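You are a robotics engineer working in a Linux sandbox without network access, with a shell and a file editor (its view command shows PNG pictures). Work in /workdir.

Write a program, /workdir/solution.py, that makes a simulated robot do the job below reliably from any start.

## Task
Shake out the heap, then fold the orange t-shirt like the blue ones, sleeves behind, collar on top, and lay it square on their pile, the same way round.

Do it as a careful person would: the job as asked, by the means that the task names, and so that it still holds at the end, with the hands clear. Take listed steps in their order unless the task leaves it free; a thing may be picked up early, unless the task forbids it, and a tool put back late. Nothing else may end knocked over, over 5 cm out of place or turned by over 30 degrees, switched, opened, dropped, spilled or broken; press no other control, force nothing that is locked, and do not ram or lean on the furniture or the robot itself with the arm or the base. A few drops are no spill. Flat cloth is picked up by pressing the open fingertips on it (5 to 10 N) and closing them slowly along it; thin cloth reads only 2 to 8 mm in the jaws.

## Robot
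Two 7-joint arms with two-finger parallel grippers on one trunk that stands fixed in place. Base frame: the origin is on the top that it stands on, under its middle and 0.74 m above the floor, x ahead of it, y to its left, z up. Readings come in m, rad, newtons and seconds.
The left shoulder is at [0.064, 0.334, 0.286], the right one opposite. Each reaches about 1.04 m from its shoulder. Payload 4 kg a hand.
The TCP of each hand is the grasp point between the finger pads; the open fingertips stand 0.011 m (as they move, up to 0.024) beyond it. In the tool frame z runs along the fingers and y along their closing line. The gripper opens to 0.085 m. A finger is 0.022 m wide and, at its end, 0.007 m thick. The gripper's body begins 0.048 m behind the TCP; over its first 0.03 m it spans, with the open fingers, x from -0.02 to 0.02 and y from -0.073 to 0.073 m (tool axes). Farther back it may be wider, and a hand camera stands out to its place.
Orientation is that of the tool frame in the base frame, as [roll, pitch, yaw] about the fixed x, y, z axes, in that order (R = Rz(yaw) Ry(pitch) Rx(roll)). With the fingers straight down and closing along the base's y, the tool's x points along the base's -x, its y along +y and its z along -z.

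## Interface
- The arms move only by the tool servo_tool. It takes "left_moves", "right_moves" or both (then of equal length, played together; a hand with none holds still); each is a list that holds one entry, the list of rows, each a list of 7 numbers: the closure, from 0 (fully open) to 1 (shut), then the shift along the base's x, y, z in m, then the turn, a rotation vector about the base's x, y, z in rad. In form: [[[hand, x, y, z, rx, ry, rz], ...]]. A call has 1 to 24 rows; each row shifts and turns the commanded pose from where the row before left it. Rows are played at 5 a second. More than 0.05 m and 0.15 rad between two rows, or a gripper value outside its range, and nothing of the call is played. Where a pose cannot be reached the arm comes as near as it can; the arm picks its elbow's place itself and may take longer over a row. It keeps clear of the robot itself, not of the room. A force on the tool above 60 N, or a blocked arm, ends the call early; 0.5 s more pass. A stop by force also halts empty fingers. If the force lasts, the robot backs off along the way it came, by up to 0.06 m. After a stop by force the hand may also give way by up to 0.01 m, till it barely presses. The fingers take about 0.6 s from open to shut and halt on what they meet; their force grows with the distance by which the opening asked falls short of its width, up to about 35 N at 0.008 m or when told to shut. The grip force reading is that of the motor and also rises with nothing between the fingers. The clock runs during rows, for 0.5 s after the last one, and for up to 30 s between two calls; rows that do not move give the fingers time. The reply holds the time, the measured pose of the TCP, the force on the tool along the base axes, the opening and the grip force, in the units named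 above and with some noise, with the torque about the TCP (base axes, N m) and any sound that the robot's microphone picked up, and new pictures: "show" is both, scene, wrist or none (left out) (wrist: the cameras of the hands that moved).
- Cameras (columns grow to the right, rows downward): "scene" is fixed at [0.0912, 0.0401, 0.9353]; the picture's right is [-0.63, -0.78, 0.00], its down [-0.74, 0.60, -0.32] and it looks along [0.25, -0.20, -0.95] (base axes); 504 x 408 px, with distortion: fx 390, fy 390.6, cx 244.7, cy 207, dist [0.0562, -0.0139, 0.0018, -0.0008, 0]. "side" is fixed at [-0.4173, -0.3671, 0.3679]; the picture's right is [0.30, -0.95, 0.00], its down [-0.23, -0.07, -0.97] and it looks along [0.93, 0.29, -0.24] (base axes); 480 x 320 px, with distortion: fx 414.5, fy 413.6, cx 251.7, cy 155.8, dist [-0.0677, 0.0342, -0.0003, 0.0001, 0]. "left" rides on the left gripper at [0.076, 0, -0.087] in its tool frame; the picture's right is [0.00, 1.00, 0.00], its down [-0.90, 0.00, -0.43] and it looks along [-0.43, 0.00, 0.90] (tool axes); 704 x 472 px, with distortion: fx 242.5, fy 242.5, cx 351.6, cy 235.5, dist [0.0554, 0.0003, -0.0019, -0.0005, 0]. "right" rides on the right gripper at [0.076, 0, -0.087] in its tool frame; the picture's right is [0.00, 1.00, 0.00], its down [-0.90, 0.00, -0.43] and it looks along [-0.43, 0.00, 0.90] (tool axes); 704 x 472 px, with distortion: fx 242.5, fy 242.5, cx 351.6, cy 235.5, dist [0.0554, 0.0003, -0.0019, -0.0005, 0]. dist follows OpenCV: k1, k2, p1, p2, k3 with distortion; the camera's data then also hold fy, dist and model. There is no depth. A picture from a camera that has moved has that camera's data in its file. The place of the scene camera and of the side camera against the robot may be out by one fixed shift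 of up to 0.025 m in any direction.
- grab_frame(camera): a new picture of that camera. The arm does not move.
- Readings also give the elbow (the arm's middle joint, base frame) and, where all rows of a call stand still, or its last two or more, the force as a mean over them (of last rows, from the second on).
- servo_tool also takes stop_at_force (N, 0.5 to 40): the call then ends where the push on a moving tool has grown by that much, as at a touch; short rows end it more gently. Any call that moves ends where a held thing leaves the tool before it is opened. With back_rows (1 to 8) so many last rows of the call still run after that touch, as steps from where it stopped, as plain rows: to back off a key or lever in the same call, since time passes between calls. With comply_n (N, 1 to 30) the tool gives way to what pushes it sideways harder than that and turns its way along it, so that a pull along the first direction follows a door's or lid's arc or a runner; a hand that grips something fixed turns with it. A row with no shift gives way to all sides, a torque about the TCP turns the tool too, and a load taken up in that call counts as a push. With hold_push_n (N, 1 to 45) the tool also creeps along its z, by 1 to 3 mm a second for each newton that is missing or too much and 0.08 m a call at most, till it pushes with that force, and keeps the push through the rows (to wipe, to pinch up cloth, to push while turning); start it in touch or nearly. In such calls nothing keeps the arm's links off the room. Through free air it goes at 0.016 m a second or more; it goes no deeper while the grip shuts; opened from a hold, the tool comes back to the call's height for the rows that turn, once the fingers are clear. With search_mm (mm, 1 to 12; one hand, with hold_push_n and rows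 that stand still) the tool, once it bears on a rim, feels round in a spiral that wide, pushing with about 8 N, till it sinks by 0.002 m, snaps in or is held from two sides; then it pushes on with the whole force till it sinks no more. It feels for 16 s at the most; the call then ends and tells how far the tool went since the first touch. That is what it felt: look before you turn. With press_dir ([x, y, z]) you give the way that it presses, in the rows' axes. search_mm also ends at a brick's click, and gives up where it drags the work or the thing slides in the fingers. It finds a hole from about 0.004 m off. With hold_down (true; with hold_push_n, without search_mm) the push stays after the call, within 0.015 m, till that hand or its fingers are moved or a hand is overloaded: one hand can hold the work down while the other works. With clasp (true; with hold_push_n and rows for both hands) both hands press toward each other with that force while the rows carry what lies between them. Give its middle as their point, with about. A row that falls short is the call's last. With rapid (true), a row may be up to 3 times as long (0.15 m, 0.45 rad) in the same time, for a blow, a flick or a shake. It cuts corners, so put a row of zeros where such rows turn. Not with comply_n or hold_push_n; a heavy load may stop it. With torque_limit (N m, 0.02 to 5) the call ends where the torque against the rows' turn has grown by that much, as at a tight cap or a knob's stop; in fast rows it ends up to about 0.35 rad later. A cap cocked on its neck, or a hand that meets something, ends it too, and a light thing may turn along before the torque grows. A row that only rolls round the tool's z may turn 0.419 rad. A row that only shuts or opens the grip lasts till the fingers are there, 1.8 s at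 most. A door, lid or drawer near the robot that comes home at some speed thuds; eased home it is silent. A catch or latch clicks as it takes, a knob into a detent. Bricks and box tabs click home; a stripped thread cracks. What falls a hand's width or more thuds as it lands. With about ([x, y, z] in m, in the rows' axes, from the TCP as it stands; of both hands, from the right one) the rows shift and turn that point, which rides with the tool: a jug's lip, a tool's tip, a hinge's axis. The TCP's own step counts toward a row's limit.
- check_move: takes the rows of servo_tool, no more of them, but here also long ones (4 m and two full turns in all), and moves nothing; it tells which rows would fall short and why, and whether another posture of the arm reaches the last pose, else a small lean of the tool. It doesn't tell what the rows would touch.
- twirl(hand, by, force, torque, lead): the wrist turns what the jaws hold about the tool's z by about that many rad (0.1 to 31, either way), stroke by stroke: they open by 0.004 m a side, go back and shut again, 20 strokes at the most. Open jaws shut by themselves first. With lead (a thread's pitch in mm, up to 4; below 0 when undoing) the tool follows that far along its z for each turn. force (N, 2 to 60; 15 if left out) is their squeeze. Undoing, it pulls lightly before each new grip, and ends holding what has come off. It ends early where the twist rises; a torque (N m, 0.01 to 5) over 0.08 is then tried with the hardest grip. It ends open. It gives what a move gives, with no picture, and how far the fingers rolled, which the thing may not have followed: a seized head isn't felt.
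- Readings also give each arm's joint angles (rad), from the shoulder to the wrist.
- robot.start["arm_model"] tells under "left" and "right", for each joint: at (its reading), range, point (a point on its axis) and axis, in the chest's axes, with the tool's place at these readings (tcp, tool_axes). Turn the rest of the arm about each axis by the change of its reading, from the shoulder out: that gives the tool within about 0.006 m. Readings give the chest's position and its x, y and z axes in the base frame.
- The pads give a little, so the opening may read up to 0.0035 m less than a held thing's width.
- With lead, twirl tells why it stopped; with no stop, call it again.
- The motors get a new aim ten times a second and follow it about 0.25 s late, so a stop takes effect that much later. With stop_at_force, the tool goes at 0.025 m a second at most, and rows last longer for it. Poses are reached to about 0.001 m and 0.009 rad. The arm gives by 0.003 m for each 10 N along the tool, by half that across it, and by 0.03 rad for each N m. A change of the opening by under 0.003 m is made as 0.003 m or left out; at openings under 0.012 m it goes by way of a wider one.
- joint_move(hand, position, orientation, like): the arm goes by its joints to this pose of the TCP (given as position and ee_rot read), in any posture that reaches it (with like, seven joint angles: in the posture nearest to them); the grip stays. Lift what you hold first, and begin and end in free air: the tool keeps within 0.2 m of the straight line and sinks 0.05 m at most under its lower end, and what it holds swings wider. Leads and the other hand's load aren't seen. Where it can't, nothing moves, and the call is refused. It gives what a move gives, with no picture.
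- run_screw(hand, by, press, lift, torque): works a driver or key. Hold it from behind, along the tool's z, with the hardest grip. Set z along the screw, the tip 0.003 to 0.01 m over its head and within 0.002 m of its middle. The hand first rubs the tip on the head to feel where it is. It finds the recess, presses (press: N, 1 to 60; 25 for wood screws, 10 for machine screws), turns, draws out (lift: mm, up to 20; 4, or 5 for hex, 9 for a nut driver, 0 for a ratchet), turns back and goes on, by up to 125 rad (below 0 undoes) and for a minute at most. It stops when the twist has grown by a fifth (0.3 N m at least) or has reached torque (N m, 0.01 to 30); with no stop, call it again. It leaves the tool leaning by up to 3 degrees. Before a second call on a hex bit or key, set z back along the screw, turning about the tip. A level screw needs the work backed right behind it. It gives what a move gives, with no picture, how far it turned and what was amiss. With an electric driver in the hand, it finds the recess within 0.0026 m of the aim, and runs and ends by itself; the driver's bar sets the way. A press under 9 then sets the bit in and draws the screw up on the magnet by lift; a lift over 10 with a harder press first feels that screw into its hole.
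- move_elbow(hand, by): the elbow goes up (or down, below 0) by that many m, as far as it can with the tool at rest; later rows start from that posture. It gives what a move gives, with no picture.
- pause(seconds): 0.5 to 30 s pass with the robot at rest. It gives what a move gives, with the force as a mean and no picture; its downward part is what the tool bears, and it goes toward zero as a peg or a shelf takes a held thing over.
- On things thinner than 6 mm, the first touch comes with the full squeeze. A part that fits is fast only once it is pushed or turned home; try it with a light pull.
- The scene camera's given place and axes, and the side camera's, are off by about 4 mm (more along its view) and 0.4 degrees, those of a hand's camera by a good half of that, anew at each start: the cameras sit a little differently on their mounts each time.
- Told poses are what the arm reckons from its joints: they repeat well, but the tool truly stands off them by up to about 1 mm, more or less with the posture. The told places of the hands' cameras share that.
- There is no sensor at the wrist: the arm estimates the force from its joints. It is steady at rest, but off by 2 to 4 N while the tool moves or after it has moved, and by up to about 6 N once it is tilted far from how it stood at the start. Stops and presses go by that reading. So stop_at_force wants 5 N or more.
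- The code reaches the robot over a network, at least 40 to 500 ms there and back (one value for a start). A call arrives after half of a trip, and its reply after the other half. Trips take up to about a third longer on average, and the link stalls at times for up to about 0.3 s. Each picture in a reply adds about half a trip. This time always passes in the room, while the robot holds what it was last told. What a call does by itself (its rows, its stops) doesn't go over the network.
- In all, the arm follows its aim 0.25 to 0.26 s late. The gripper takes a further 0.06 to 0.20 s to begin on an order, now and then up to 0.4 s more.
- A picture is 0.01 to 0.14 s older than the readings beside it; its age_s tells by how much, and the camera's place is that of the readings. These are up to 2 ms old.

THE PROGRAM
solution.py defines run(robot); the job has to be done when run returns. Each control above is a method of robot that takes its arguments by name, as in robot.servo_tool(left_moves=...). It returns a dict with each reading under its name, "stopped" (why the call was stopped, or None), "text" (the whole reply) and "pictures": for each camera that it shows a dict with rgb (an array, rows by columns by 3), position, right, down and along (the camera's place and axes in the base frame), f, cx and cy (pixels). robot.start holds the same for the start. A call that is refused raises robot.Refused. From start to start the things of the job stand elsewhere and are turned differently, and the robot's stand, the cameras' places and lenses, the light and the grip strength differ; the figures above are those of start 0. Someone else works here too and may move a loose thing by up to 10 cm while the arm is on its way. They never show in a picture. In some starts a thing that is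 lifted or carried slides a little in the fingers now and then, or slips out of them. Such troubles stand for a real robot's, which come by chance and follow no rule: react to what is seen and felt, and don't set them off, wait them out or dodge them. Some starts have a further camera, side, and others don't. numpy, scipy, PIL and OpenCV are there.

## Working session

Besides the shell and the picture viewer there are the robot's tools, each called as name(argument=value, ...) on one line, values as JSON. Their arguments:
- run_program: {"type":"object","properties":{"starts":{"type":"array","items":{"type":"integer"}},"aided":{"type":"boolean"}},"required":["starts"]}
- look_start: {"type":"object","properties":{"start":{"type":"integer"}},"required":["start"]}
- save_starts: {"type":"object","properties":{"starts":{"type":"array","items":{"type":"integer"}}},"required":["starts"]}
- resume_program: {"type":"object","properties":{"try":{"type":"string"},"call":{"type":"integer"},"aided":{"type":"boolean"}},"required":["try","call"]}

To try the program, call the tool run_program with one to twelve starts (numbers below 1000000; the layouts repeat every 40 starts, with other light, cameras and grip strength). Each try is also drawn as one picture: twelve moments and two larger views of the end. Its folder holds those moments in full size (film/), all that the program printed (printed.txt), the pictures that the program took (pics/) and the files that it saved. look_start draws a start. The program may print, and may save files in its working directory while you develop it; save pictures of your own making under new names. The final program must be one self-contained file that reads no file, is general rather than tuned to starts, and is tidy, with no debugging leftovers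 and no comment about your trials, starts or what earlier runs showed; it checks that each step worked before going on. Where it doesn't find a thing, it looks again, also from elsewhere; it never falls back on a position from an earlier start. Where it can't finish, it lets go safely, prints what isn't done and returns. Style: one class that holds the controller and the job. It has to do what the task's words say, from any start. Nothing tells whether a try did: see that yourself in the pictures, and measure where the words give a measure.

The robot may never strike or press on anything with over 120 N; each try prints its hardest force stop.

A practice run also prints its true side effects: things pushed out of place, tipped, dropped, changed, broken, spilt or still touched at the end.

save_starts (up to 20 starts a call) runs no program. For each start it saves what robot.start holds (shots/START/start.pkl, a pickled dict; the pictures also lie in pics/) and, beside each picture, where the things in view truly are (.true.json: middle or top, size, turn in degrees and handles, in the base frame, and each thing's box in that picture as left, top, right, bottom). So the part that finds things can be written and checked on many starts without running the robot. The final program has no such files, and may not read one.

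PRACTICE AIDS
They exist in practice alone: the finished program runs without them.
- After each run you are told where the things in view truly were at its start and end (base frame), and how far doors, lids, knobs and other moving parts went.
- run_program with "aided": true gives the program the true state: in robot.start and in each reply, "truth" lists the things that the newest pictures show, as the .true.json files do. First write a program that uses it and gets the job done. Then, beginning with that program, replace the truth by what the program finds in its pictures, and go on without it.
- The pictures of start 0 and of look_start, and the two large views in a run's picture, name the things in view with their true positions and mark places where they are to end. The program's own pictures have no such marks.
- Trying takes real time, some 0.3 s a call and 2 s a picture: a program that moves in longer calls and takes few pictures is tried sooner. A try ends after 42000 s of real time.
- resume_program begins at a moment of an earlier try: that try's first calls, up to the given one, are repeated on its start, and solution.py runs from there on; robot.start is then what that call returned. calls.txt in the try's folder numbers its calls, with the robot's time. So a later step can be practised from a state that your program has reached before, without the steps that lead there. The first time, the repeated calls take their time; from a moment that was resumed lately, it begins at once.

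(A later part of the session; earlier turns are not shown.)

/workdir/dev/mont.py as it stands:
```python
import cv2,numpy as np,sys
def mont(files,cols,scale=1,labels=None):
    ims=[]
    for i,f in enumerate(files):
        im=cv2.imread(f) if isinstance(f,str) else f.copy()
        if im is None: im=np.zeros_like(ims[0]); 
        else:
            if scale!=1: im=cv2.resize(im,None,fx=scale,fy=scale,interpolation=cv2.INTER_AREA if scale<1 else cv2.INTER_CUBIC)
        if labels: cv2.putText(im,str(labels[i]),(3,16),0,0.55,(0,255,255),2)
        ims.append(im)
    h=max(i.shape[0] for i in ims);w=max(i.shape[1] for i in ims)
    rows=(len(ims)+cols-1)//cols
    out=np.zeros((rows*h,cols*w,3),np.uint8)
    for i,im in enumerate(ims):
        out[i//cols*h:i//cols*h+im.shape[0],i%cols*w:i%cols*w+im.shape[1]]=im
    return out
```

```bash
cd /workdir; cat dev/dbg.py; cat dev/ed.py
```

```text
import time, pickle, traceback
CAP = 8000
MOCK = False
class Stop(Exception): pass
class Spy:
    def __init__(s, robot, owner): s.robot, s.owner, s.start, s.Refused, s.n = robot, owner, robot.start, robot.Refused, 0
    def __getattr__(s, k):
        def call(**kw):
            s.n += 1
            o = s.owner
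            try: r = getattr(s.robot, k)(**kw)
            except s.Refused as e: o.log("    REFUSED", k, str(e)[:200]); o.hist.append((k, kw, {})); raise
            o.hist.append((k, kw, {a: b for a, b in r.items() if a != "pictures"}))
            for t in r.get("truth") or []:
                if "orange" in t["name"]: o.truth = t
            if r.get("stopped"): o.log("    stopped:", r["stopped"][:90], [r[h + "_force"] for h in HANDS])
            try:
                m = re.search(r"(left|right) hand out of reach(.*)", r.get("text", ""))
                if m and k == "servo_tool": o.log("    short row:", m[1], m[2][40:190], r[m[1] + "_joint angles"])
                if k in ("move_elbow", "joint_move"): h = kw["hand"]; o.log("   ", k, h, np.round(o.reading[h + "_joint angles"], 1), "->", np.round(r[h + "_joint angles"], 1), round(r["t"] - o.reading["t"], 1))
            except Exception: o.log("logger", traceback.format_exc())
            if k == "grab_frame": o.pic = r["pictures"][kw["camera"]]["rgb"]
            return r
        return call
def px(p): i = (np.asarray(p) - GRID[0, 0]) / CELL; return (int(699 - i[1]), int(499 - i[0]))
class Dbg(ShirtFolder):
    def __init__(s, robot):
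        s.f = open("log.txt", "w"); s.t0 = time.time(); s.hist = []; s.n = 0; s.truth = None; s.tag = "heap"; s.im = None; s.raw = robot; s.stacks = 0; s.quiet = False
        super().__init__(Spy(robot, s))
    def log(s, *a): print(*a, file=s.f, flush=True)
    def say(s, tag):
        L = s.reading
        s.log(f"[{L['t']:.0f}s {time.time()-s.t0:.0f} #{s.robot.n}] {tag}", *[f"{h[0]} {np.round(L[h+'_position'],3).tolist()} F{L[h+'_force']} w{L[h+'_grip_width']}" for h in HANDS])
    def save(s, bgr, tag):
        s.n += 1; s.file = f"m{s.n:02d}_{tag}.png"; cv2.imwrite(s.file, bgr)
    def snap(s, tag):
        if MOCK: s.raw.shot(tag); s.save(s.raw.film[-1], "s" + tag); return
        cam = "side" if "side" in s.robot.start["pictures"] else "scene"
        s.save(s.robot.grab_frame(camera=cam)["pictures"][cam]["rgb"][..., ::-1], "s" + tag)
    def play(s, ways, **kw):
        goal = {h: np.array(w[-1]) for h, w in ways.items()}
        r = super().play(ways, **kw)
        for h in goal:
            m = s.measured(h); e = norm(m[XYZ] - goal[h][XYZ]); a = (rotation(m) * rotation(goal[h]).inv()).magnitude()
            if not r and (e > .007 or a > .08): s.log("    SHORT", h, round(e, 3), round(a, 2), goal[h].round(2), s.reading[h + "_joint angles"])
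        return r
    def route(s, ways, start=None, fixed_end=False):
        r = super().route(ways, start, fixed_end)
        if start is None and not fixed_end and r[0] > 12: s.log("    route cost", round(r[0], 1))
        return r
    def look(s, expected=None, height=None):
        c = super().look(expected, height); s.say("looked " + s.tag)
        s.im = c.view.rgb[::-1, ::-1, ::-1].copy(); s.save(s.im, s.tag); s.top = s.file
        t = s.truth
        if t: s.log("   truth", {k: np.round(t[k], 3).tolist() for k in ("own_corners", "neck", "lies_open", "top_z") if k in t}, "area", round(area(c.mask), 3), "star", round(area(c.star), 4))
        pickle.dump(s.hist, open("hist.pkl", "wb"))
        if time.time() - s.t0 > CAP + {"side": 600, "end": 1500}.get(s.tag, 0): raise Stop
        return c
    def survey(s):
        super().survey(); s.say("surveyed"); s.log("   table", round(area(s.edge_distance > 0), 3))
        np.save("edge.npy", s.edge_distance.astype("f2"))
    def find_pile(s, near):
        r = super().find_pile(near)
        if s.pile: s.log("   pile", s.pile.centre.round(3), np.degrees(heading(s.pile.collar)).round(1), s.pile.size.round(3), r)
        return r
    def plan(s, spots, choices, ways):
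        t = time.time(); p = super().plan(spots, choices, ways)
        if s.quiet: return p
        s.log(f"   plan {p.cost:.1f} ({time.time()-t:.1f}s)", [q.point.round(3).tolist() for q in spots], p.spots and {h[0]: p.grasps[h][:6].round(2).tolist() for h in p.spots}, (p.choice.end.round(2).tolist(), int(np.degrees(heading(p.choice.drag))), int(p.choice.side)) if isinstance(p.choice, Lay) else "")
        return p
    def pinch(s, cloth, plan):
        if plan.spots and s.im is not None:
            for h, q in plan.spots.items():
                g = plan.grasps[h]; m = g[XY] + s.sweep(q, g); j = left_of(towards(g[YAW])) * q.gap / 2
                cv2.line(s.im, px(m - j), px(m + j), (0, 0, 255) if h == "left" else (255, 0, 0), 1)
            cv2.imwrite(s.top, s.im)
        super().pinch(cloth, plan); s.say("pinched")
    def still_there(s, cloth, hand, point):
        r = super().still_there(cloth, hand, point)
        if not r: s.log("    ALARM"); s.save(s.view(hand).rgb[::-1, ::-1, ::-1], "moved")
        return r
    def stretch(s, limit):
        a = norm(s.at["left"][XY] - s.at["right"][XY]); r = super().stretch(limit); s.say(f"stretched {a:.3f} -> {r:.3f}"); return r
    def offers(s, cloth):
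        o = list(super().offers(cloth)); s.log("   offers", [(NAME[h], round(c)) for c, h, _ in o], "diameter", round(cdist(cloth.outline, cloth.outline).max(), 3)); return o
    def lay(s, cloth, hold, plan):
        s.tag = NAME[hold]; s.log("  LAY", s.tag, round(plan.cost, 1), (plan.choice.end.round(2).tolist(), int(np.degrees(heading(plan.choice.drag))), int(plan.choice.side)))
        return super().lay(cloth, hold, plan)
    def recognise(s, cloth, drag):
        r = super().recognise(cloth, drag); s.log("   shape", round(float(r.match), 2), r.face_up, "corners", r.corners is not None, "cuffs", r.cuffs is not None); return r
    def fit_flat(s, cloth, collar):
        r = super().fit_flat(cloth, collar); x = local(r.hem, r.ahead, cloth.points)[:, 0]
        s.log("   flat", r.hem.round(3), np.degrees(heading(r.ahead)).round(1), round(r.share, 2), round(x.min(), 3), round(x.max(), 3)); return r
    def fit_strip(s, cloth, flat):
        r = super().fit_strip(cloth, flat); q = local(r.hem, r.ahead, cloth.points)
        s.log("   strip", r.hem.round(3), np.degrees(heading(r.ahead)).round(1), round(r.share, 2), q.min(0).round(3), q.max(0).round(3), [round(np.ptp(q[abs(q[:, 1] - y) < .004, 0]), 3) for y in (.03, .12, .21, .3, .35) if y < q[:, 1].max()]); return r
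    def later_cost(s, *a):
        s.quiet = True; r = super().later_cost(*a); s.quiet = False; return r
    def is_flat(s, *a): r = super().is_flat(*a); s.log("   is flat", r); return r
    def fold_sides(s, *a): s.tag = "side"; return super().fold_sides(*a)
    def stack(s, *a): s.tag = "end"; s.stacks += 1; return super().stack(*a)
    def wrists(s, tag):
        for h in HANDS: s.save(s.robot.grab_frame(camera=h)["pictures"][h]["rgb"][..., ::-1], "w" + tag + h[0])
    def follow(s, ways, step=0.047):
        if s.tag != "end" or step != .033: return super().follow(ways, step)
        s.log("   path", {h: local(s.pile.centre, s.pile.collar, w[:, XY]).round(3).tolist() for h, w in ways.items()})
        s.snap("hang"); s.wrists("hang"); s.say("hang"); s.hem()
        super().follow({h: w[:2] for h, w in ways.items()}, step); s.snap("mid"); s.wrists("mid"); s.say("mid"); s.hem()
        super().follow({h: w[2:] for h, w in ways.items()}, step); s.snap("down"); s.say("down"); s.hem()
    def hem(s):
        if s.truth: P = np.array(s.truth["own_corners"] + [s.truth["neck"]]); s.log("   on pile", np.c_[local(s.pile.centre, s.pile.collar, P[:, :2]), P[:, 2]].round(3).tolist(), s.truth["top_z"])
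    def is_neat(s, cloth):
        r = super().is_neat(cloth); q = local(s.pile.centre, s.pile.collar, cloth.points); s.hem(); s.snap("end")
        s.log("STACK", "OK" if r else "BAD", np.percentile(q, (0, 1, 99, 100), axis=0).round(3).T.tolist())
        if time.time() - s.t0 > CAP - 900 or s.stacks >= 3: raise Stop
        return False
    def do_job(s):
        try: super().do_job()
        except Setback as e: s.say("SETBACK " + str(e)[:80]); s.tag = "again"; raise
        except Stop: raise
        except Exception: s.log(traceback.format_exc()); s.tag = "again"; raise
NAME = {BY_ONE_TIP: "rope", BY_A_FLAP: "flap", BY_THE_ENDS: "diam", BY_THE_SLEEVES: "sleeves", BY_THE_HEM: "flat", TO_CHANGE_HANDS: "swap", BY_THE_SHOULDERS: "back"}
def run(robot):
    e = Dbg(robot)
    try: e.work()
    except Stop: pass
    except Exception: e.log(traceback.format_exc()); print("error")
    pickle.dump(e.hist, open("hist.pkl", "wb")); e.say("end")
def sub(f,a,b,cnt=1):
    s=open(f).read(); assert s.count(a)>=1,(f,a); open(f,'w').write(s.replace(a,b,cnt))
def between(f,a,b,new):
    s=open(f).read(); i=s.index(a); j=s.index(b,i) if b else len(s); open(f,'w').write(s[:i]+new+s[j:])
H,M,V,P,D,J=('/workdir/dev/p/'+n+'.py' for n in ('1_head','2_motion','3_vision','4_plan','5_hand','6_job'))
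```

```bash
cd /workdir; cat dev/sh3.py; cat dev/sh5.py; cat dev/sh2.py; ls v | tail -30; ls runs/012_start2001
```

```text
"""sh3.py run starts out: one row per stack: flat, sides, hang, mid, end"""
import sys,glob,re; sys.path.insert(0,'/workdir/dev')
from mont import *
def crop(f,N,sc,run,s):
    im=cv2.imread(f); a=im.astype(int); m=((a[...,2]>1.7*a[...,0])&(a[...,2]>110)).astype('u1'); m=cv2.morphologyEx(m,cv2.MORPH_OPEN,np.ones((5,5)))
    if im.shape[:2]==(500,700): m=m*(np.load(f'/workdir/runs/{run}_start{s}/edge.npy')[::-1,::-1]>0).astype('u1')
    n,l,st,c=cv2.connectedComponentsWithStats(m); k=1+np.argmax(st[1:,4]) if n>1 else 0; x,y=st[k,:2]+st[k,2:4]//2
    im=cv2.copyMakeBorder(im,N,N,N,N,0)[y+N//2:y+N//2+N,x+N//2:x+N//2+N]; im=cv2.resize(im,(sc,sc),interpolation=cv2.INTER_CUBIC)
    cv2.putText(im,s+' '+f.split('/')[-1][1:-4],(3,16),0,.55,(0,255,255),2); return im
if __name__=='__main__':
  run=sys.argv[1]; T=[]
  for s in sys.argv[2].split(','):
    F=sorted(glob.glob(f'/workdir/runs/{run}_start{s}/m*.png'),key=lambda f:int(re.search(r'/m(\d+)',f)[1]))
    for i,f in enumerate(F):
        if f.endswith('_shang.png'):
            nxt=lambda t:next((g for g in F[i:] if g.endswith('_'+t+'.png')),f)
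            T+=[crop(g,N,330,run,s) for g,N in ((F[i-1],260),(f,300),(nxt('smid'),220),(nxt('end'),170),(nxt('send'),170))]
  cv2.imwrite(f'/workdir/v/{sys.argv[3]}.png',mont(T,5,1))
"""sh5.py run/start,... : top of strip upright + wrist views at hang"""
import sys,glob,re; sys.path.insert(0,'/workdir/dev')
from mont import *
T=[]
for rs in sys.argv[1].split(','):
    run,s=rs.split('/'); d=f'/workdir/runs/{run}_start{s}'
    F=sorted(glob.glob(d+'/m*.png'),key=lambda f:int(re.search(r'/m(\d+)',f)[1]))
    S=[l for l in open(d+'/log.txt') if l.startswith('   strip') and float(l.split(']')[1].split()[1])>=.9]
    for l,i in zip(S,[i for i,f in enumerate(F) if f.endswith('_shang.png')]):
        hem=np.array(l.split('[')[1].split(']')[0].split(),float); th=np.radians(float(l.split(']')[1].split()[0])); a=np.array([np.cos(th),np.sin(th)]); r=np.array([a[1],-a[0]])
        u,v=np.meshgrid(np.linspace(-.12,.12,400),np.linspace(.46,.22,400)); P=hem+u[...,None]*r+v[...,None]*a
        im=cv2.remap(cv2.imread(F[i-1]),(699-(P[...,1]+.7)/.002).astype('f4'),(499-(P[...,0]+.2)/.002).astype('f4'),cv2.INTER_CUBIC)
        cv2.putText(im,rs,(3,16),0,.6,(0,255,255),2); T.append(im)
        if len(sys.argv)>2:
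            for k in (1,2): T.append(cv2.resize(cv2.imread(F[i+k])[72:472,100:604],(400,400)))
cv2.imwrite('/workdir/v/a.png',mont(T,4 if len(sys.argv)<3 else 3,1))
"""sh2.py run regex out starts scale cols: all pictures of tries, cropped round the shirt"""
import sys,glob,re; sys.path.insert(0,'/workdir/dev')
from mont import *
run,pat,out=sys.argv[1:4]; S=sys.argv[4].split(',') if sys.argv[4]!='all' else sorted([d.split('start')[1] for d in glob.glob(f'/workdir/runs/{run}_start*')],key=int)
sc=float(sys.argv[5]); cols=int(sys.argv[6]); wrap=len(sys.argv)>7; N=290; tiles=[]
for s in S:
    r=[]
    for f in sorted(glob.glob(f'/workdir/runs/{run}_start{s}/m*.png'),key=lambda f:int(re.search(r'/m(\d+)',f)[1])):
        if not re.search(pat,f.split('/')[-1]): continue
        im=cv2.imread(f); a=im.astype(int); m=((a[...,2]>1.7*a[...,0])&(a[...,2]>110)).astype('u1'); m=cv2.morphologyEx(m,cv2.MORPH_OPEN,np.ones((5,5)))
        if im.shape[:2]==(500,700): m=m*(np.load(f'/workdir/runs/{run}_start{s}/edge.npy')[::-1,::-1]>0).astype('u1')
        n,l,st,c=cv2.connectedComponentsWithStats(m); k=1+np.argmax(st[1:,4]) if n>1 else 0; x,y=st[k,:2]+st[k,2:4]//2
        im=cv2.copyMakeBorder(im,N,N,N,N,0)[y+N//2:y+N//2+N,x+N//2:x+N//2+N].copy()
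        cv2.putText(im,s+' '+f.split('/')[-1][1:-4],(3,20),0,.7,(0,255,255),2); r.append(im)
    tiles+=r if wrap else r+[np.zeros((N,N,3),'u1')]*(-len(r)%cols)
cv2.imwrite(f'/workdir/v/{out}.png',mont(tiles,cols,sc))
a.png
b.png
c.png
d.png
sc0.png
sc1.png
top0.png
top1.png
x0.015.png
x0.025.png
x3_CO.a.png
x3_HO.a.png
calls.txt
edge.npy
film
film.png
hist.pkl
log.txt
m01_heap.png
m02_rope.png
m03_diam.png
m04_sleeves.png
m05_flat.png
m06_side.png
m07_side.png
m08_shang.png
m09_whangl.png
m10_whangr.png
m11_smid.png
m12_wmidl.png
m13_wmidr.png
m14_sdown.png
m15_end.png
m16_send.png
m17_back.png
m18_again.png
m19_rope.png
m20_diam.png
m21_sleeves.png
m22_rope.png
m23_diam.png
pics
printed.txt
solution.py
```

```bash
cd /workdir; for s in 2001 2004 2007 2012 2013 2022 2027 2030; do echo == $s; grep -E "LAY|SETBACK|STACK|strip|on pile|pile \[|path|hang|mid|down|stretched" runs/012_start$s/log.txt | awk '/strip/{f=1} f' | cut -c1-260 | head -24; done
```

```text
== 2001
   strip [0.246 0.169] -72.1 1.0 [-0.092 -0.009] [0.094 0.433] [np.float64(0.167), np.float64(0.179), np.float64(0.182), np.float64(0.178), np.float64(0.178)]
   pile [0.566 0.054] 143.6 [0.187 0.221] True
[337s 3841 #139] stretched 0.136 -> 0.136 l [0.541, 0.157, 0.503] F[0.1, -0.3, -2.3] w0.004 r [0.461, 0.048, 0.501] F[-0.5, 1.1, -1.2] w0.002
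   path {'left': [[0.068, 0.082], [0.068, -0.132], [0.068, -0.065], [0.068, -0.001], [0.068, 0.044], [0.068, 0.074]], 'right': [[-0.068, 0.082], [-0.068, -0.132], [-0.068, -0.065], [-0.068, -0.001], [-0.068, 0.044], [-0.068, 0.074]]}
[337s 3859 #142] hang l [0.541, 0.157, 0.503] F[0.1, -0.3, -2.3] w0.004 r [0.461, 0.048, 0.501] F[-0.5, 1.1, -1.2] w0.002
   on pile [[-0.024, 0.069, 0.081], [-0.008, 0.093, 0.089], [0.07, 0.117, 0.383], [-0.07, 0.095, 0.37], [0.0, 0.066, 0.497]] 0.508
[341s 3967 #146] mid l [0.714, 0.03, 0.293] F[1.8, 0.4, -2.0] w0.004 r [0.633, -0.079, 0.292] F[1.7, -0.1, -0.6] w0.002
   on pile [[-0.023, 0.069, 0.05], [0.001, 0.082, 0.066], [0.073, -0.096, 0.171], [-0.072, -0.1, 0.167], [0.0, -0.142, 0.287]] 0.297
[344s 4106 #148] down l [0.546, 0.153, 0.083] F[0.1, 1.5, -2.5] w0.004 r [0.466, 0.044, 0.082] F[2.3, -0.6, 1.5] w0.002
   on pile [[-0.02, 0.085, 0.045], [0.001, 0.089, 0.058], [0.025, 0.03, 0.052], [-0.037, -0.009, 0.054], [-0.004, 0.076, 0.076]] 0.085
   on pile [[-0.023, 0.088, 0.045], [0.0, 0.089, 0.059], [0.024, 0.029, 0.053], [-0.037, -0.011, 0.054], [-0.007, 0.088, 0.063]] 0.085
STACK BAD [[-0.091, -0.085, 0.085, 0.088], [-0.109, -0.106, 0.091, 0.101]]
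  LAY back 3.9 ([0.42, -0.19], -30, 1)
[408s 4997 #175] SETBACK the shirt no longer lies flat l [0.36, 0.5, 0.33] F[0.9, -0.6, -0.5] w0.0851 r [0.332, -0.169, 0.464] F[0.4, 1.2, -0.4] w0.0851
  LAY rope 0.5 ([0.39, -0.28], -67, 1)
  LAY diam 1.1 ([0.42, 0.04], 14, -1)
[487s 5862 #211] stretched 0.447 -> 0.500 l [0.079, 0.202, 0.351] F[2.5, -2.3, -1.9] w0.0049 r [0.209, -0.28, 0.35] F[0.5, 3.0, 0.4] w0.0032
  LAY sleeves 0.8 ([0.38, 0.02], 52, 1)
[537s 6681 #236] stretched 0.291 -> 0.363 l [0.039, -0.124, 0.38] F[3.2, -1.9, -2.1] w0.0049 r [0.324, -0.344, 0.38] F[-5.1, 2.8, 1.0] w0.004
  LAY rope 0.5 ([0.36, 0.29], 75, 1)
  LAY diam 1.2 ([0.42, 0.04], 14, 1)
[616s 7802 #276] stretched 0.437 -> 0.500 l [0.079, 0.203, 0.35] F[0.6, -4.5, -2.2] w0.0029 r [0.209, -0.28, 0.351] F[1.1, 3.6, -0.7] w0.0043
== 2004
   strip [0.136 0.025] -50.8 1.0 [-0.098 -0.007] [0.098 0.435] [np.float64(0.187), np.float64(0.194), np.float64(0.189), np.float64(0.176), np.float64(0.176)]
   pile [0.486 0.013] 130.6 [0.188 0.223] True
[487s 6030 #207] stretched 0.136 -> 0.136 l [0.484, 0.117, 0.504] F[-0.7, -2.0, -1.6] w0.0049 r [0.382, 0.029, 0.504] F[-2.2, -2.5, -1.0] w0.0032
   path {'left': [[0.068, 0.08], [0.068, -0.134], [0.068, -0.067], [0.068, 0.001], [0.068, 0.046], [0.068, 0.076]], 'right': [[-0.068, 0.08], [-0.068, -0.134], [-0.068, -0.067], [-0.068, 0.001], [-0.068, 0.046], [-0.068, 0.076]]}
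[487s 6046 #210] hang l [0.484, 0.117, 0.504] F[-0.7, -2.0, -1.6] w0.0049 r [0.382, 0.029, 0.504] F[-2.2, -2.5, -1.0] w0.0032
   on pile [[-0.013, 0.085, 0.097], [0.037, 0.101, 0.082], [0.1, 0.102, 0.372], [-0.063, 0.141, 0.38], [0.005, 0.082, 0.484]] 0.499
[490s 6159 #214] mid l [0.623, -0.046, 0.294] F[-0.2, 1.2, -0.2] w0.0049 r [0.52, -0.134, 0.294] F[-2.3, 1.4, 0.2] w0.0032
   on pile [[-0.003, 0.093, 0.051], [0.045, 0.093, 0.058], [0.101, -0.107, 0.163], [-0.081, -0.099, 0.159], [0.004, -0.137, 0.271]] 0.285
[494s 6274 #216] down l [0.487, 0.114, 0.083] F[0.9, -0.4, 2.4] w0.0049 r [0.384, 0.025, 0.083] F[-0.3, -1.4, 0.7] w0.0032
   on pile [[-0.005, 0.107, 0.049], [0.044, 0.1, 0.043], [0.076, 0.035, 0.062], [-0.058, 0.021, 0.056], [0.005, 0.072, 0.066]] 0.09
   on pile [[-0.004, 0.106, 0.048], [0.043, 0.097, 0.043], [0.079, 0.033, 0.063], [-0.058, 0.019, 0.057], [-0.004, 0.114, 0.043]] 0.092
STACK BAD [[-0.083, -0.077, 0.087, 0.095], [-0.091, -0.086, 0.119, 0.131]]
  LAY back 8.0 ([0.38, -0.27], -45, 1)
[556s 7345 #239] SETBACK the shirt no longer lies flat l [0.36, 0.5, 0.329] F[-1.0, 0.9, 1.6] w0.0853 r [0.236, -0.133, 0.463] F[-1.1, 0.5, 0.0] w0.0848
  LAY rope 0.6 ([0.34, -0.33], -67, 1)
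  LAY diam 3.6 ([0.34, -0.03], 52, -1)
[626s 8155 #272] stretched 0.446 -> 0.494 l [-0.028, -0.108, 0.351] F[2.9, -2.0, 0.0] w0.0073 r [0.363, -0.408, 0.349] F[-3.4, 2.0, 1.1] w0.0041
== 2007
   strip [0.163 0.243] -67.5 0.93 [-0.09  -0.009] [0.091 0.437] [np.float64(0.173), np.float64(0.178), np.float64(0.172), np.float64(0.166), np.float64(0.16)]
   pile [0.52  0.041] 118.8 [0.184 0.219] True
[498s 6157 #191] stretched 0.136 -> 0.136 l [0.536, 0.152, 0.507] F[-0.1, 0.0, -1.3] w0.0035 r [0.417, 0.085, 0.506] F[-0.6, 0.1, -0.9] w0.0024
   path {'left': [[0.068, 0.089], [0.068, -0.131], [0.068, -0.064], [0.068, -0.001], [0.068, 0.044], [0.068, 0.074]], 'right': [[-0.068, 0.089], [-0.068, -0.131], [-0.068, -0.064], [-0.068, -0.001], [-0.068, 0.044], [-0.068, 0.074]]}
[498s 6204 #194] hang l [0.536, 0.152, 0.507] F[-0.1, 0.0, -1.3] w0.0035 r [0.417, 0.085, 0.506] F[-0.6, 0.1, -0.9] w0.0024
   on pile [[-0.027, 0.105, 0.069], [0.017, 0.11, 0.087], [0.109, 0.105, 0.353], [-0.108, 0.077, 0.327], [0.001, 0.079, 0.496]] 0.508
[504s 6362 #198] mid l [0.642, -0.041, 0.296] F[0.1, 0.9, -0.6] w0.0035 r [0.524, -0.108, 0.296] F[0.4, -0.1, -0.2] w0.0024
   on pile [[-0.041, 0.116, 0.057], [0.031, 0.094, 0.066], [0.111, -0.102, 0.146], [-0.109, -0.121, 0.116], [0.001, -0.142, 0.286]] 0.297
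[509s 6498 #200] down l [0.544, 0.138, 0.083] F[-0.4, -0.1, 1.5] w0.0038 r [0.425, 0.072, 0.082] F[-0.7, 0.2, -0.4] w0.0024
   on pile [[-0.041, 0.117, 0.057], [0.025, 0.088, 0.062], [0.085, -0.003, 0.056], [-0.1, -0.021, 0.026], [0.001, 0.073, 0.071]] 0.084
   on pile [[-0.041, 0.118, 0.046], [0.023, 0.092, 0.057], [0.084, -0.006, 0.06], [-0.099, -0.022, 0.025], [-0.0, 0.085, 0.058]] 0.086
STACK BAD [[-0.109, -0.103, 0.098, 0.101], [-0.106, -0.102, 0.107, 0.12]]
  LAY back 7.9 ([0.41, -0.2], -30, 1)
[575s 7766 #225] SETBACK the shirt no longer lies flat l [0.36, 0.5, 0.331] F[0.1, 0.9, 0.2] w0.0851 r [0.357, -0.178, 0.463] F[-0.6, 1.0, 0.4] w0.0851
  LAY rope 0.5 ([0.39, -0.28], -59, 1)
== 2012
   strip [0.114 0.016] -46.3 1.0 [-0.1  -0.01] [0.096 0.425] [np.float64(0.17), np.float64(0.19), np.float64(0.191), np.float64(0.183), np.float64(0.178)]
   pile [ 0.46  -0.004] 139.3 [0.183 0.222] True
[626s 8641 #256] stretched 0.136 -> 0.136 l [0.45, 0.095, 0.49] F[-0.4, -1.4, -0.7] w0.0036 r [0.361, -0.01, 0.49] F[0.6, -0.1, 2.0] w0.004
   path {'left': [[0.068, 0.071], [0.068, -0.133], [0.068, -0.066], [0.068, -0.003], [0.068, 0.042], [0.068, 0.072]], 'right': [[-0.068, 0.071], [-0.068, -0.133], [-0.068, -0.066], [-0.068, -0.003], [-0.068, 0.042], [-0.068, 0.072]]}
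[626s 8659 #259] hang l [0.45, 0.095, 0.49] F[-0.4, -1.4, -0.7] w0.0036 r [0.361, -0.01, 0.49] F[0.6, -0.1, 2.0] w0.004
   on pile [[0.017, 0.093, 0.094], [0.058, 0.116, 0.073], [0.021, 0.127, 0.376], [-0.012, 0.123, 0.414], [-0.013, 0.072, 0.492]] 0.495
[630s 8750 #263] mid l [0.605, -0.039, 0.28] F[0.1, -0.8, -1.1] w0.0036 r [0.516, -0.142, 0.28] F[0.5, -1.4, 0.4] w0.004
   on pile [[-0.001, 0.108, 0.058], [0.058, 0.098, 0.068], [-0.001, -0.084, 0.17], [-0.04, -0.078, 0.192], [-0.013, -0.134, 0.272]] 0.28
[634s 8838 #265] down l [0.45, 0.096, 0.083] F[1.4, -1.7, 2.2] w0.0036 r [0.36, -0.009, 0.082] F[0.5, -1.4, 2.1] w0.004
   on pile [[0.003, 0.113, 0.053], [0.068, 0.094, 0.063], [0.029, 0.008, 0.058], [-0.023, 0.057, 0.059], [-0.013, 0.072, 0.081]] 0.091
   on pile [[0.005, 0.112, 0.052], [0.072, 0.103, 0.052], [0.029, 0.007, 0.058], [-0.023, 0.055, 0.062], [-0.011, 0.1, 0.069]] 0.085
STACK BAD [[-0.085, -0.08, 0.112, 0.122], [-0.093, -0.088, 0.11, 0.116]]
== 2013
   strip [0.106 0.007] -43.5 1.0 [-0.1   -0.011] [0.098 0.435] [np.float64(0.188), np.float64(0.197), np.float64(0.194), np.float64(0.187), np.float64(0.187)]
   pile [0.332 0.245] -160.4 [0.184 0.222] True
[350s 3783 #142] stretched 0.142 -> 0.142 l [0.231, 0.283, 0.503] F[-0.2, 0.5, -1.1] w0.004 r [0.278, 0.149, 0.503] F[-0.9, -0.1, -1.5] w0.002
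   path {'left': [[0.071, 0.083], [0.071, -0.133], [0.071, -0.066], [0.071, -0.001], [0.071, 0.044], [0.071, 0.074]], 'right': [[-0.071, 0.083], [-0.071, -0.133], [-0.071, -0.066], [-0.071, -0.001], [-0.071, 0.044], [-0.071, 0.074]]}
[350s 3809 #145] hang l [0.231, 0.283, 0.503] F[-0.2, 0.5, -1.1] w0.004 r [0.278, 0.149, 0.503] F[-0.9, -0.1, -1.5] w0.002
   on pile [[-0.056, 0.099, 0.053], [0.067, 0.125, 0.086], [0.056, 0.13, 0.358], [-0.044, 0.075, 0.306], [0.005, 0.088, 0.481]] 0.503
[355s 3952 #149] mid l [0.433, 0.356, 0.293] F[-1.0, 0.5, -1.0] w0.004 r [0.481, 0.222, 0.292] F[-0.4, -0.4, -0.8] w0.002
   on pile [[-0.05, 0.093, 0.043], [0.072, 0.121, 0.04], [0.052, -0.065, 0.158], [-0.035, -0.13, 0.1], [0.0, -0.126, 0.27]] 0.288
[358s 4063 #151] down l [0.238, 0.286, 0.082] F[0.9, 0.7, 1.2] w0.004 r [0.286, 0.153, 0.081] F[-1.3, -0.8, 0.2] w0.002
   on pile [[-0.05, 0.093, 0.044], [0.076, 0.126, 0.041], [0.054, 0.02, 0.049], [-0.064, -0.104, 0.064], [0.005, 0.084, 0.066]] 0.089
   on pile [[-0.05, 0.094, 0.044], [0.077, 0.123, 0.034], [0.054, 0.018, 0.05], [-0.064, -0.106, 0.06], [0.004, 0.087, 0.067]] 0.089
STACK BAD [[-0.117, -0.108, 0.116, 0.123], [-0.115, -0.103, 0.108, 0.12]]
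  LAY back 9.6 ([0.42, -0.24], -30, 1)
    stopped: stopped in row 3 (left hand): the force on the tool changed by as much as was asked; the c [[-0.5, -0.2, 4.4], [-1.8, -0.6, 1.7]]
[418s 4930 #174] SETBACK the shirt no longer lies flat l [0.362, 0.499, 0.33] F[-1.0, 1.0, -1.0] w0.0853 r [0.252, -0.141, 0.462] F[-0.9, 0.2, -1.3] w0.0853
  LAY rope 1.0 ([0.47, -0.28], -45, 1)
  LAY diam 0.2 ([0.15, -0.35], -172, 1)
[494s 5773 #210] stretched 0.410 -> 0.500 l [0.407, -0.064, 0.351] F[0.5, -3.5, -1.2] w0.0044 r [0.472, -0.556, 0.35] F[-1.6, 4.0, -1.3] w0.0036
  LAY flat 14.8 ([0.14, -0.01], 135, -1)
[567s 7557 #231] stretched 0.230 -> 0.278 l [0.53, -0.212, 0.481] F[-4.8, -1.2, -2.2] w0.0027 r [0.336, -0.406, 0.481] F[1.9, 2.5, -0.2] w0.0036
  LAY diam 0.9 ([0.15, -0.35], -172, -1)
[621s 8260 #255] stretched 0.413 -> 0.497 l [0.407, -0.064, 0.351] F[0.6, -2.7, -1.5] w0.0032 r [0.472, -0.556, 0.351] F[-1.2, 2.7, -0.1] w0.0044
== 2022
   strip [0.081 0.017] -41.2 1.0 [-0.098 -0.011] [0.103 0.422] [np.float64(0.174), np.float64(0.187), np.float64(0.19), np.float64(0.183), np.float64(0.173)]
   pile [0.472 0.018] 160.8 [0.185 0.222] True
[473s 7693 #188] stretched 0.136 -> 0.136 l [0.428, 0.105, 0.488] F[-0.4, -0.2, -0.5] w0.0036 r [0.384, -0.024, 0.488] F[0.2, 0.0, 0.6] w0.002
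   path {'left': [[0.068, 0.069], [0.068, -0.133], [0.068, -0.066], [0.068, -0.002], [0.068, 0.043], [0.068, 0.073]], 'right': [[-0.068, 0.069], [-0.068, -0.133], [-0.068, -0.066], [-0.068, -0.002], [-0.068, 0.043], [-0.068, 0.073]]}
[473s 7729 #191] hang l [0.428, 0.105, 0.488] F[-0.4, -0.2, -0.5] w0.0036 r [0.384, -0.024, 0.488] F[0.2, 0.0, 0.6] w0.002
   on pile [[-0.075, 0.054, 0.045], [0.01, 0.086, 0.073], [0.062, 0.105, 0.353], [-0.057, 0.119, 0.291], [0.003, 0.059, 0.462]] 0.485
[478s 7877 #195] mid l [0.62, 0.039, 0.277] F[0.3, 0.0, 0.3] w0.0036 r [0.575, -0.09, 0.278] F[-0.1, -0.1, -0.4] w0.002
   on pile [[-0.072, 0.052, 0.043], [0.017, 0.106, 0.053], [0.065, -0.083, 0.148], [-0.084, -0.063, 0.09], [0.003, -0.143, 0.252]] 0.275
[483s 7999 #197] down l [0.426, 0.106, 0.083] F[2.6, -1.8, 2.9] w0.0036 r [0.38, -0.022, 0.083] F[2.2, 0.6, 2.5] w0.002
   on pile [[-0.072, 0.053, 0.042], [0.017, 0.111, 0.044], [0.036, 0.002, 0.056], [-0.09, -0.064, 0.014], [-0.0, 0.057, 0.067]] 0.08
   on pile [[-0.073, 0.075, 0.043], [0.02, 0.118, 0.042], [0.031, 0.011, 0.055], [-0.094, -0.044, 0.003], [0.008, 0.116, 0.058]] 0.08
STACK BAD [[-0.119, -0.109, 0.09, 0.097], [-0.09, -0.077, 0.126, 0.137]]
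== 2027
   strip [0.236 0.159] -71.8 1.0 [-0.096 -0.01 ] [0.095 0.437] [np.float64(0.183), np.float64(0.188), np.float64(0.188), np.float64(0.185), np.float64(0.184)]
   pile [0.557 0.075] 146.3 [0.185 0.214] True
[470s 5791 #202] stretched 0.137 -> 0.137 l [0.514, 0.186, 0.507] F[-1.3, 0.1, 1.3] w0.0032 r [0.439, 0.073, 0.509] F[-0.2, -0.2, 0.9] w0.002
   path {'left': [[0.068, 0.096], [0.068, -0.129], [0.068, -0.062], [0.068, -0.001], [0.068, 0.044], [0.068, 0.074]], 'right': [[-0.068, 0.096], [-0.068, -0.129], [-0.068, -0.062], [-0.068, -0.001], [-0.068, 0.044], [-0.068, 0.074]]}
[470s 5806 #205] hang l [0.514, 0.186, 0.507] F[-1.3, 0.1, 1.3] w0.0032 r [0.439, 0.073, 0.509] F[-0.2, -0.2, 0.9] w0.002
   on pile [[-0.051, 0.052, 0.088], [0.017, 0.125, 0.093], [0.017, 0.148, 0.406], [-0.085, 0.087, 0.352], [-0.0, 0.082, 0.507]] 0.509
[473s 5932 #209] mid l [0.702, 0.06, 0.298] F[-1.4, -1.2, -0.2] w0.0032 r [0.627, -0.053, 0.299] F[0.2, 1.2, 0.9] w0.002
   on pile [[-0.045, 0.057, 0.045], [0.055, 0.1, 0.055], [0.017, -0.095, 0.189], [-0.085, -0.144, 0.144], [0.004, -0.145, 0.298]] 0.301
[476s 6086 #211] down l [0.534, 0.174, 0.082] F[1.0, -1.7, 4.9] w0.0032 r [0.458, 0.06, 0.083] F[0.9, 0.3, 2.8] w0.002
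   on pile [[-0.041, 0.058, 0.043], [0.054, 0.098, 0.055], [0.01, 0.029, 0.059], [-0.073, -0.004, 0.056], [-0.001, 0.057, 0.074]] 0.098
   on pile [[-0.04, 0.059, 0.043], [0.053, 0.1, 0.05], [0.011, 0.028, 0.06], [-0.072, -0.006, 0.056], [-0.006, 0.105, 0.046]] 0.096
STACK OK [[-0.103, -0.096, 0.087, 0.092], [-0.111, -0.103, 0.111, 0.12]]
  LAY back 9.2 ([0.44, -0.19], -30, 1)
    stopped: stopped in row 3 (left hand): the force on the tool changed by as much as was asked; the c [[-2.2, -0.8, 4.7], [-0.6, -0.9, 3.6]]
   strip [0.133 0.002] -30.9 0.0 [-0.098 -0.013] [0.101 0.377] [np.float64(0.176), np.float64(0.18), np.float64(0.181), np.float64(0.179), np.float64(0.147)]
[623s 7854 #284] SETBACK the sides are not folded in evenly l [0.36, 0.5, 0.33] F[-1.1, -0.6, -0.8] w0.0852 r [0.303, -0.113, 0.463] F[-0.3, 0.5, 0.4] w0.0848
  LAY rope 1.4 ([0.36, -0.32], -67, 1)
== 2030
   strip [0.125 0.017] -19.4 1.0 [-0.094 -0.008] [0.095 0.425] [np.float64(0.175), np.float64(0.18), np.float64(0.183), np.float64(0.185), np.float64(0.187)]
   pile [0.43  0.311] 163.9 [0.185 0.22 ] True
[411s 4840 #160] stretched 0.141 -> 0.141 l [0.378, 0.4, 0.493] F[-1.0, -1.7, -4.0] w0.0053 r [0.339, 0.265, 0.493] F[-0.2, 1.1, -1.0] w0.0036
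   path {'left': [[0.071, 0.075], [0.071, -0.132], [0.071, -0.065], [0.071, -0.002], [0.071, 0.043], [0.071, 0.073]], 'right': [[-0.071, 0.075], [-0.071, -0.132], [-0.071, -0.065], [-0.071, -0.002], [-0.071, 0.043], [-0.071, 0.073]]}
[411s 4889 #163] hang l [0.378, 0.4, 0.493] F[-1.0, -1.7, -4.0] w0.0053 r [0.339, 0.265, 0.493] F[-0.2, 1.1, -1.0] w0.0036
   on pile [[0.02, 0.087, 0.091], [0.021, 0.091, 0.084], [0.07, 0.119, 0.38], [-0.089, 0.099, 0.39], [0.008, 0.053, 0.468]] 0.488
[417s 5062 #167] mid l [0.576, 0.344, 0.283] F[-1.1, -2.2, -2.6] w0.0053 r [0.537, 0.208, 0.282] F[0.8, -0.2, -1.4] w0.0036
   on pile [[-0.003, 0.094, 0.062], [0.019, 0.095, 0.052], [0.069, -0.083, 0.171], [-0.102, -0.112, 0.178], [0.007, -0.151, 0.265]] 0.28
[422s 5254 #169] down l [0.379, 0.401, 0.084] F[0.4, -1.5, 0.8] w0.0056 r [0.341, 0.266, 0.082] F[1.2, 0.4, 1.5] w0.0036
   on pile [[-0.01, 0.095, 0.064], [0.016, 0.1, 0.057], [0.046, 0.03, 0.049], [-0.076, 0.04, 0.047], [0.0, 0.063, 0.083]] 0.086
   on pile [[-0.008, 0.095, 0.061], [0.016, 0.098, 0.05], [0.045, 0.03, 0.052], [-0.075, 0.039, 0.053], [0.002, 0.102, 0.065]] 0.083
STACK OK [[-0.088, -0.081, 0.09, 0.093], [-0.099, -0.095, 0.107, 0.114]]
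  LAY back 3.3 ([0.47, -0.19], -22, 1)
    stopped: stopped in row 3 (left hand): the force on the tool changed by as much as was asked; the c [[-2.2, -0.8, 2.4], [-0.3, 0.4, 1.9]]
[486s 6410 #197] SETBACK the shirt no longer lies flat l [0.36, 0.5, 0.33] F[-1.6, -1.7, -1.3] w0.0851 r [0.382, -0.166, 0.462] F[0.4, -0.5, 0.9] w0.0851
  LAY rope 0.5 ([0.41, -0.28], -59, 1)
  LAY diam 0.4 ([0.2, -0.32], -142, 1)
[569s 7306 #229] stretched 0.461 -> 0.500 l [0.279, 0.059, 0.35] F[0.7, -1.6, -2.2] w0.0036 r [0.582, -0.338, 0.351] F[-0.9, 0.0, 0.8] w0.0036
  LAY sleeves 0.4 ([0.34, 0.04], 67, 1)
[614s 7893 #248] stretched 0.408 -> 0.440 l [0.019, -0.176, 0.38] F[-0.5, -1.5, -2.5] w0.0043 r [0.425, -0.344, 0.38] F[-1.6, 0.0, 0.5] w0.0036
```

```bash
cd /workdir; python3 dev/sh3.py 012 2001,2004,2007,2012 a; python3 dev/sh3.py 012 2013,2022,2027,2030 b
```

```text
(no output)
```

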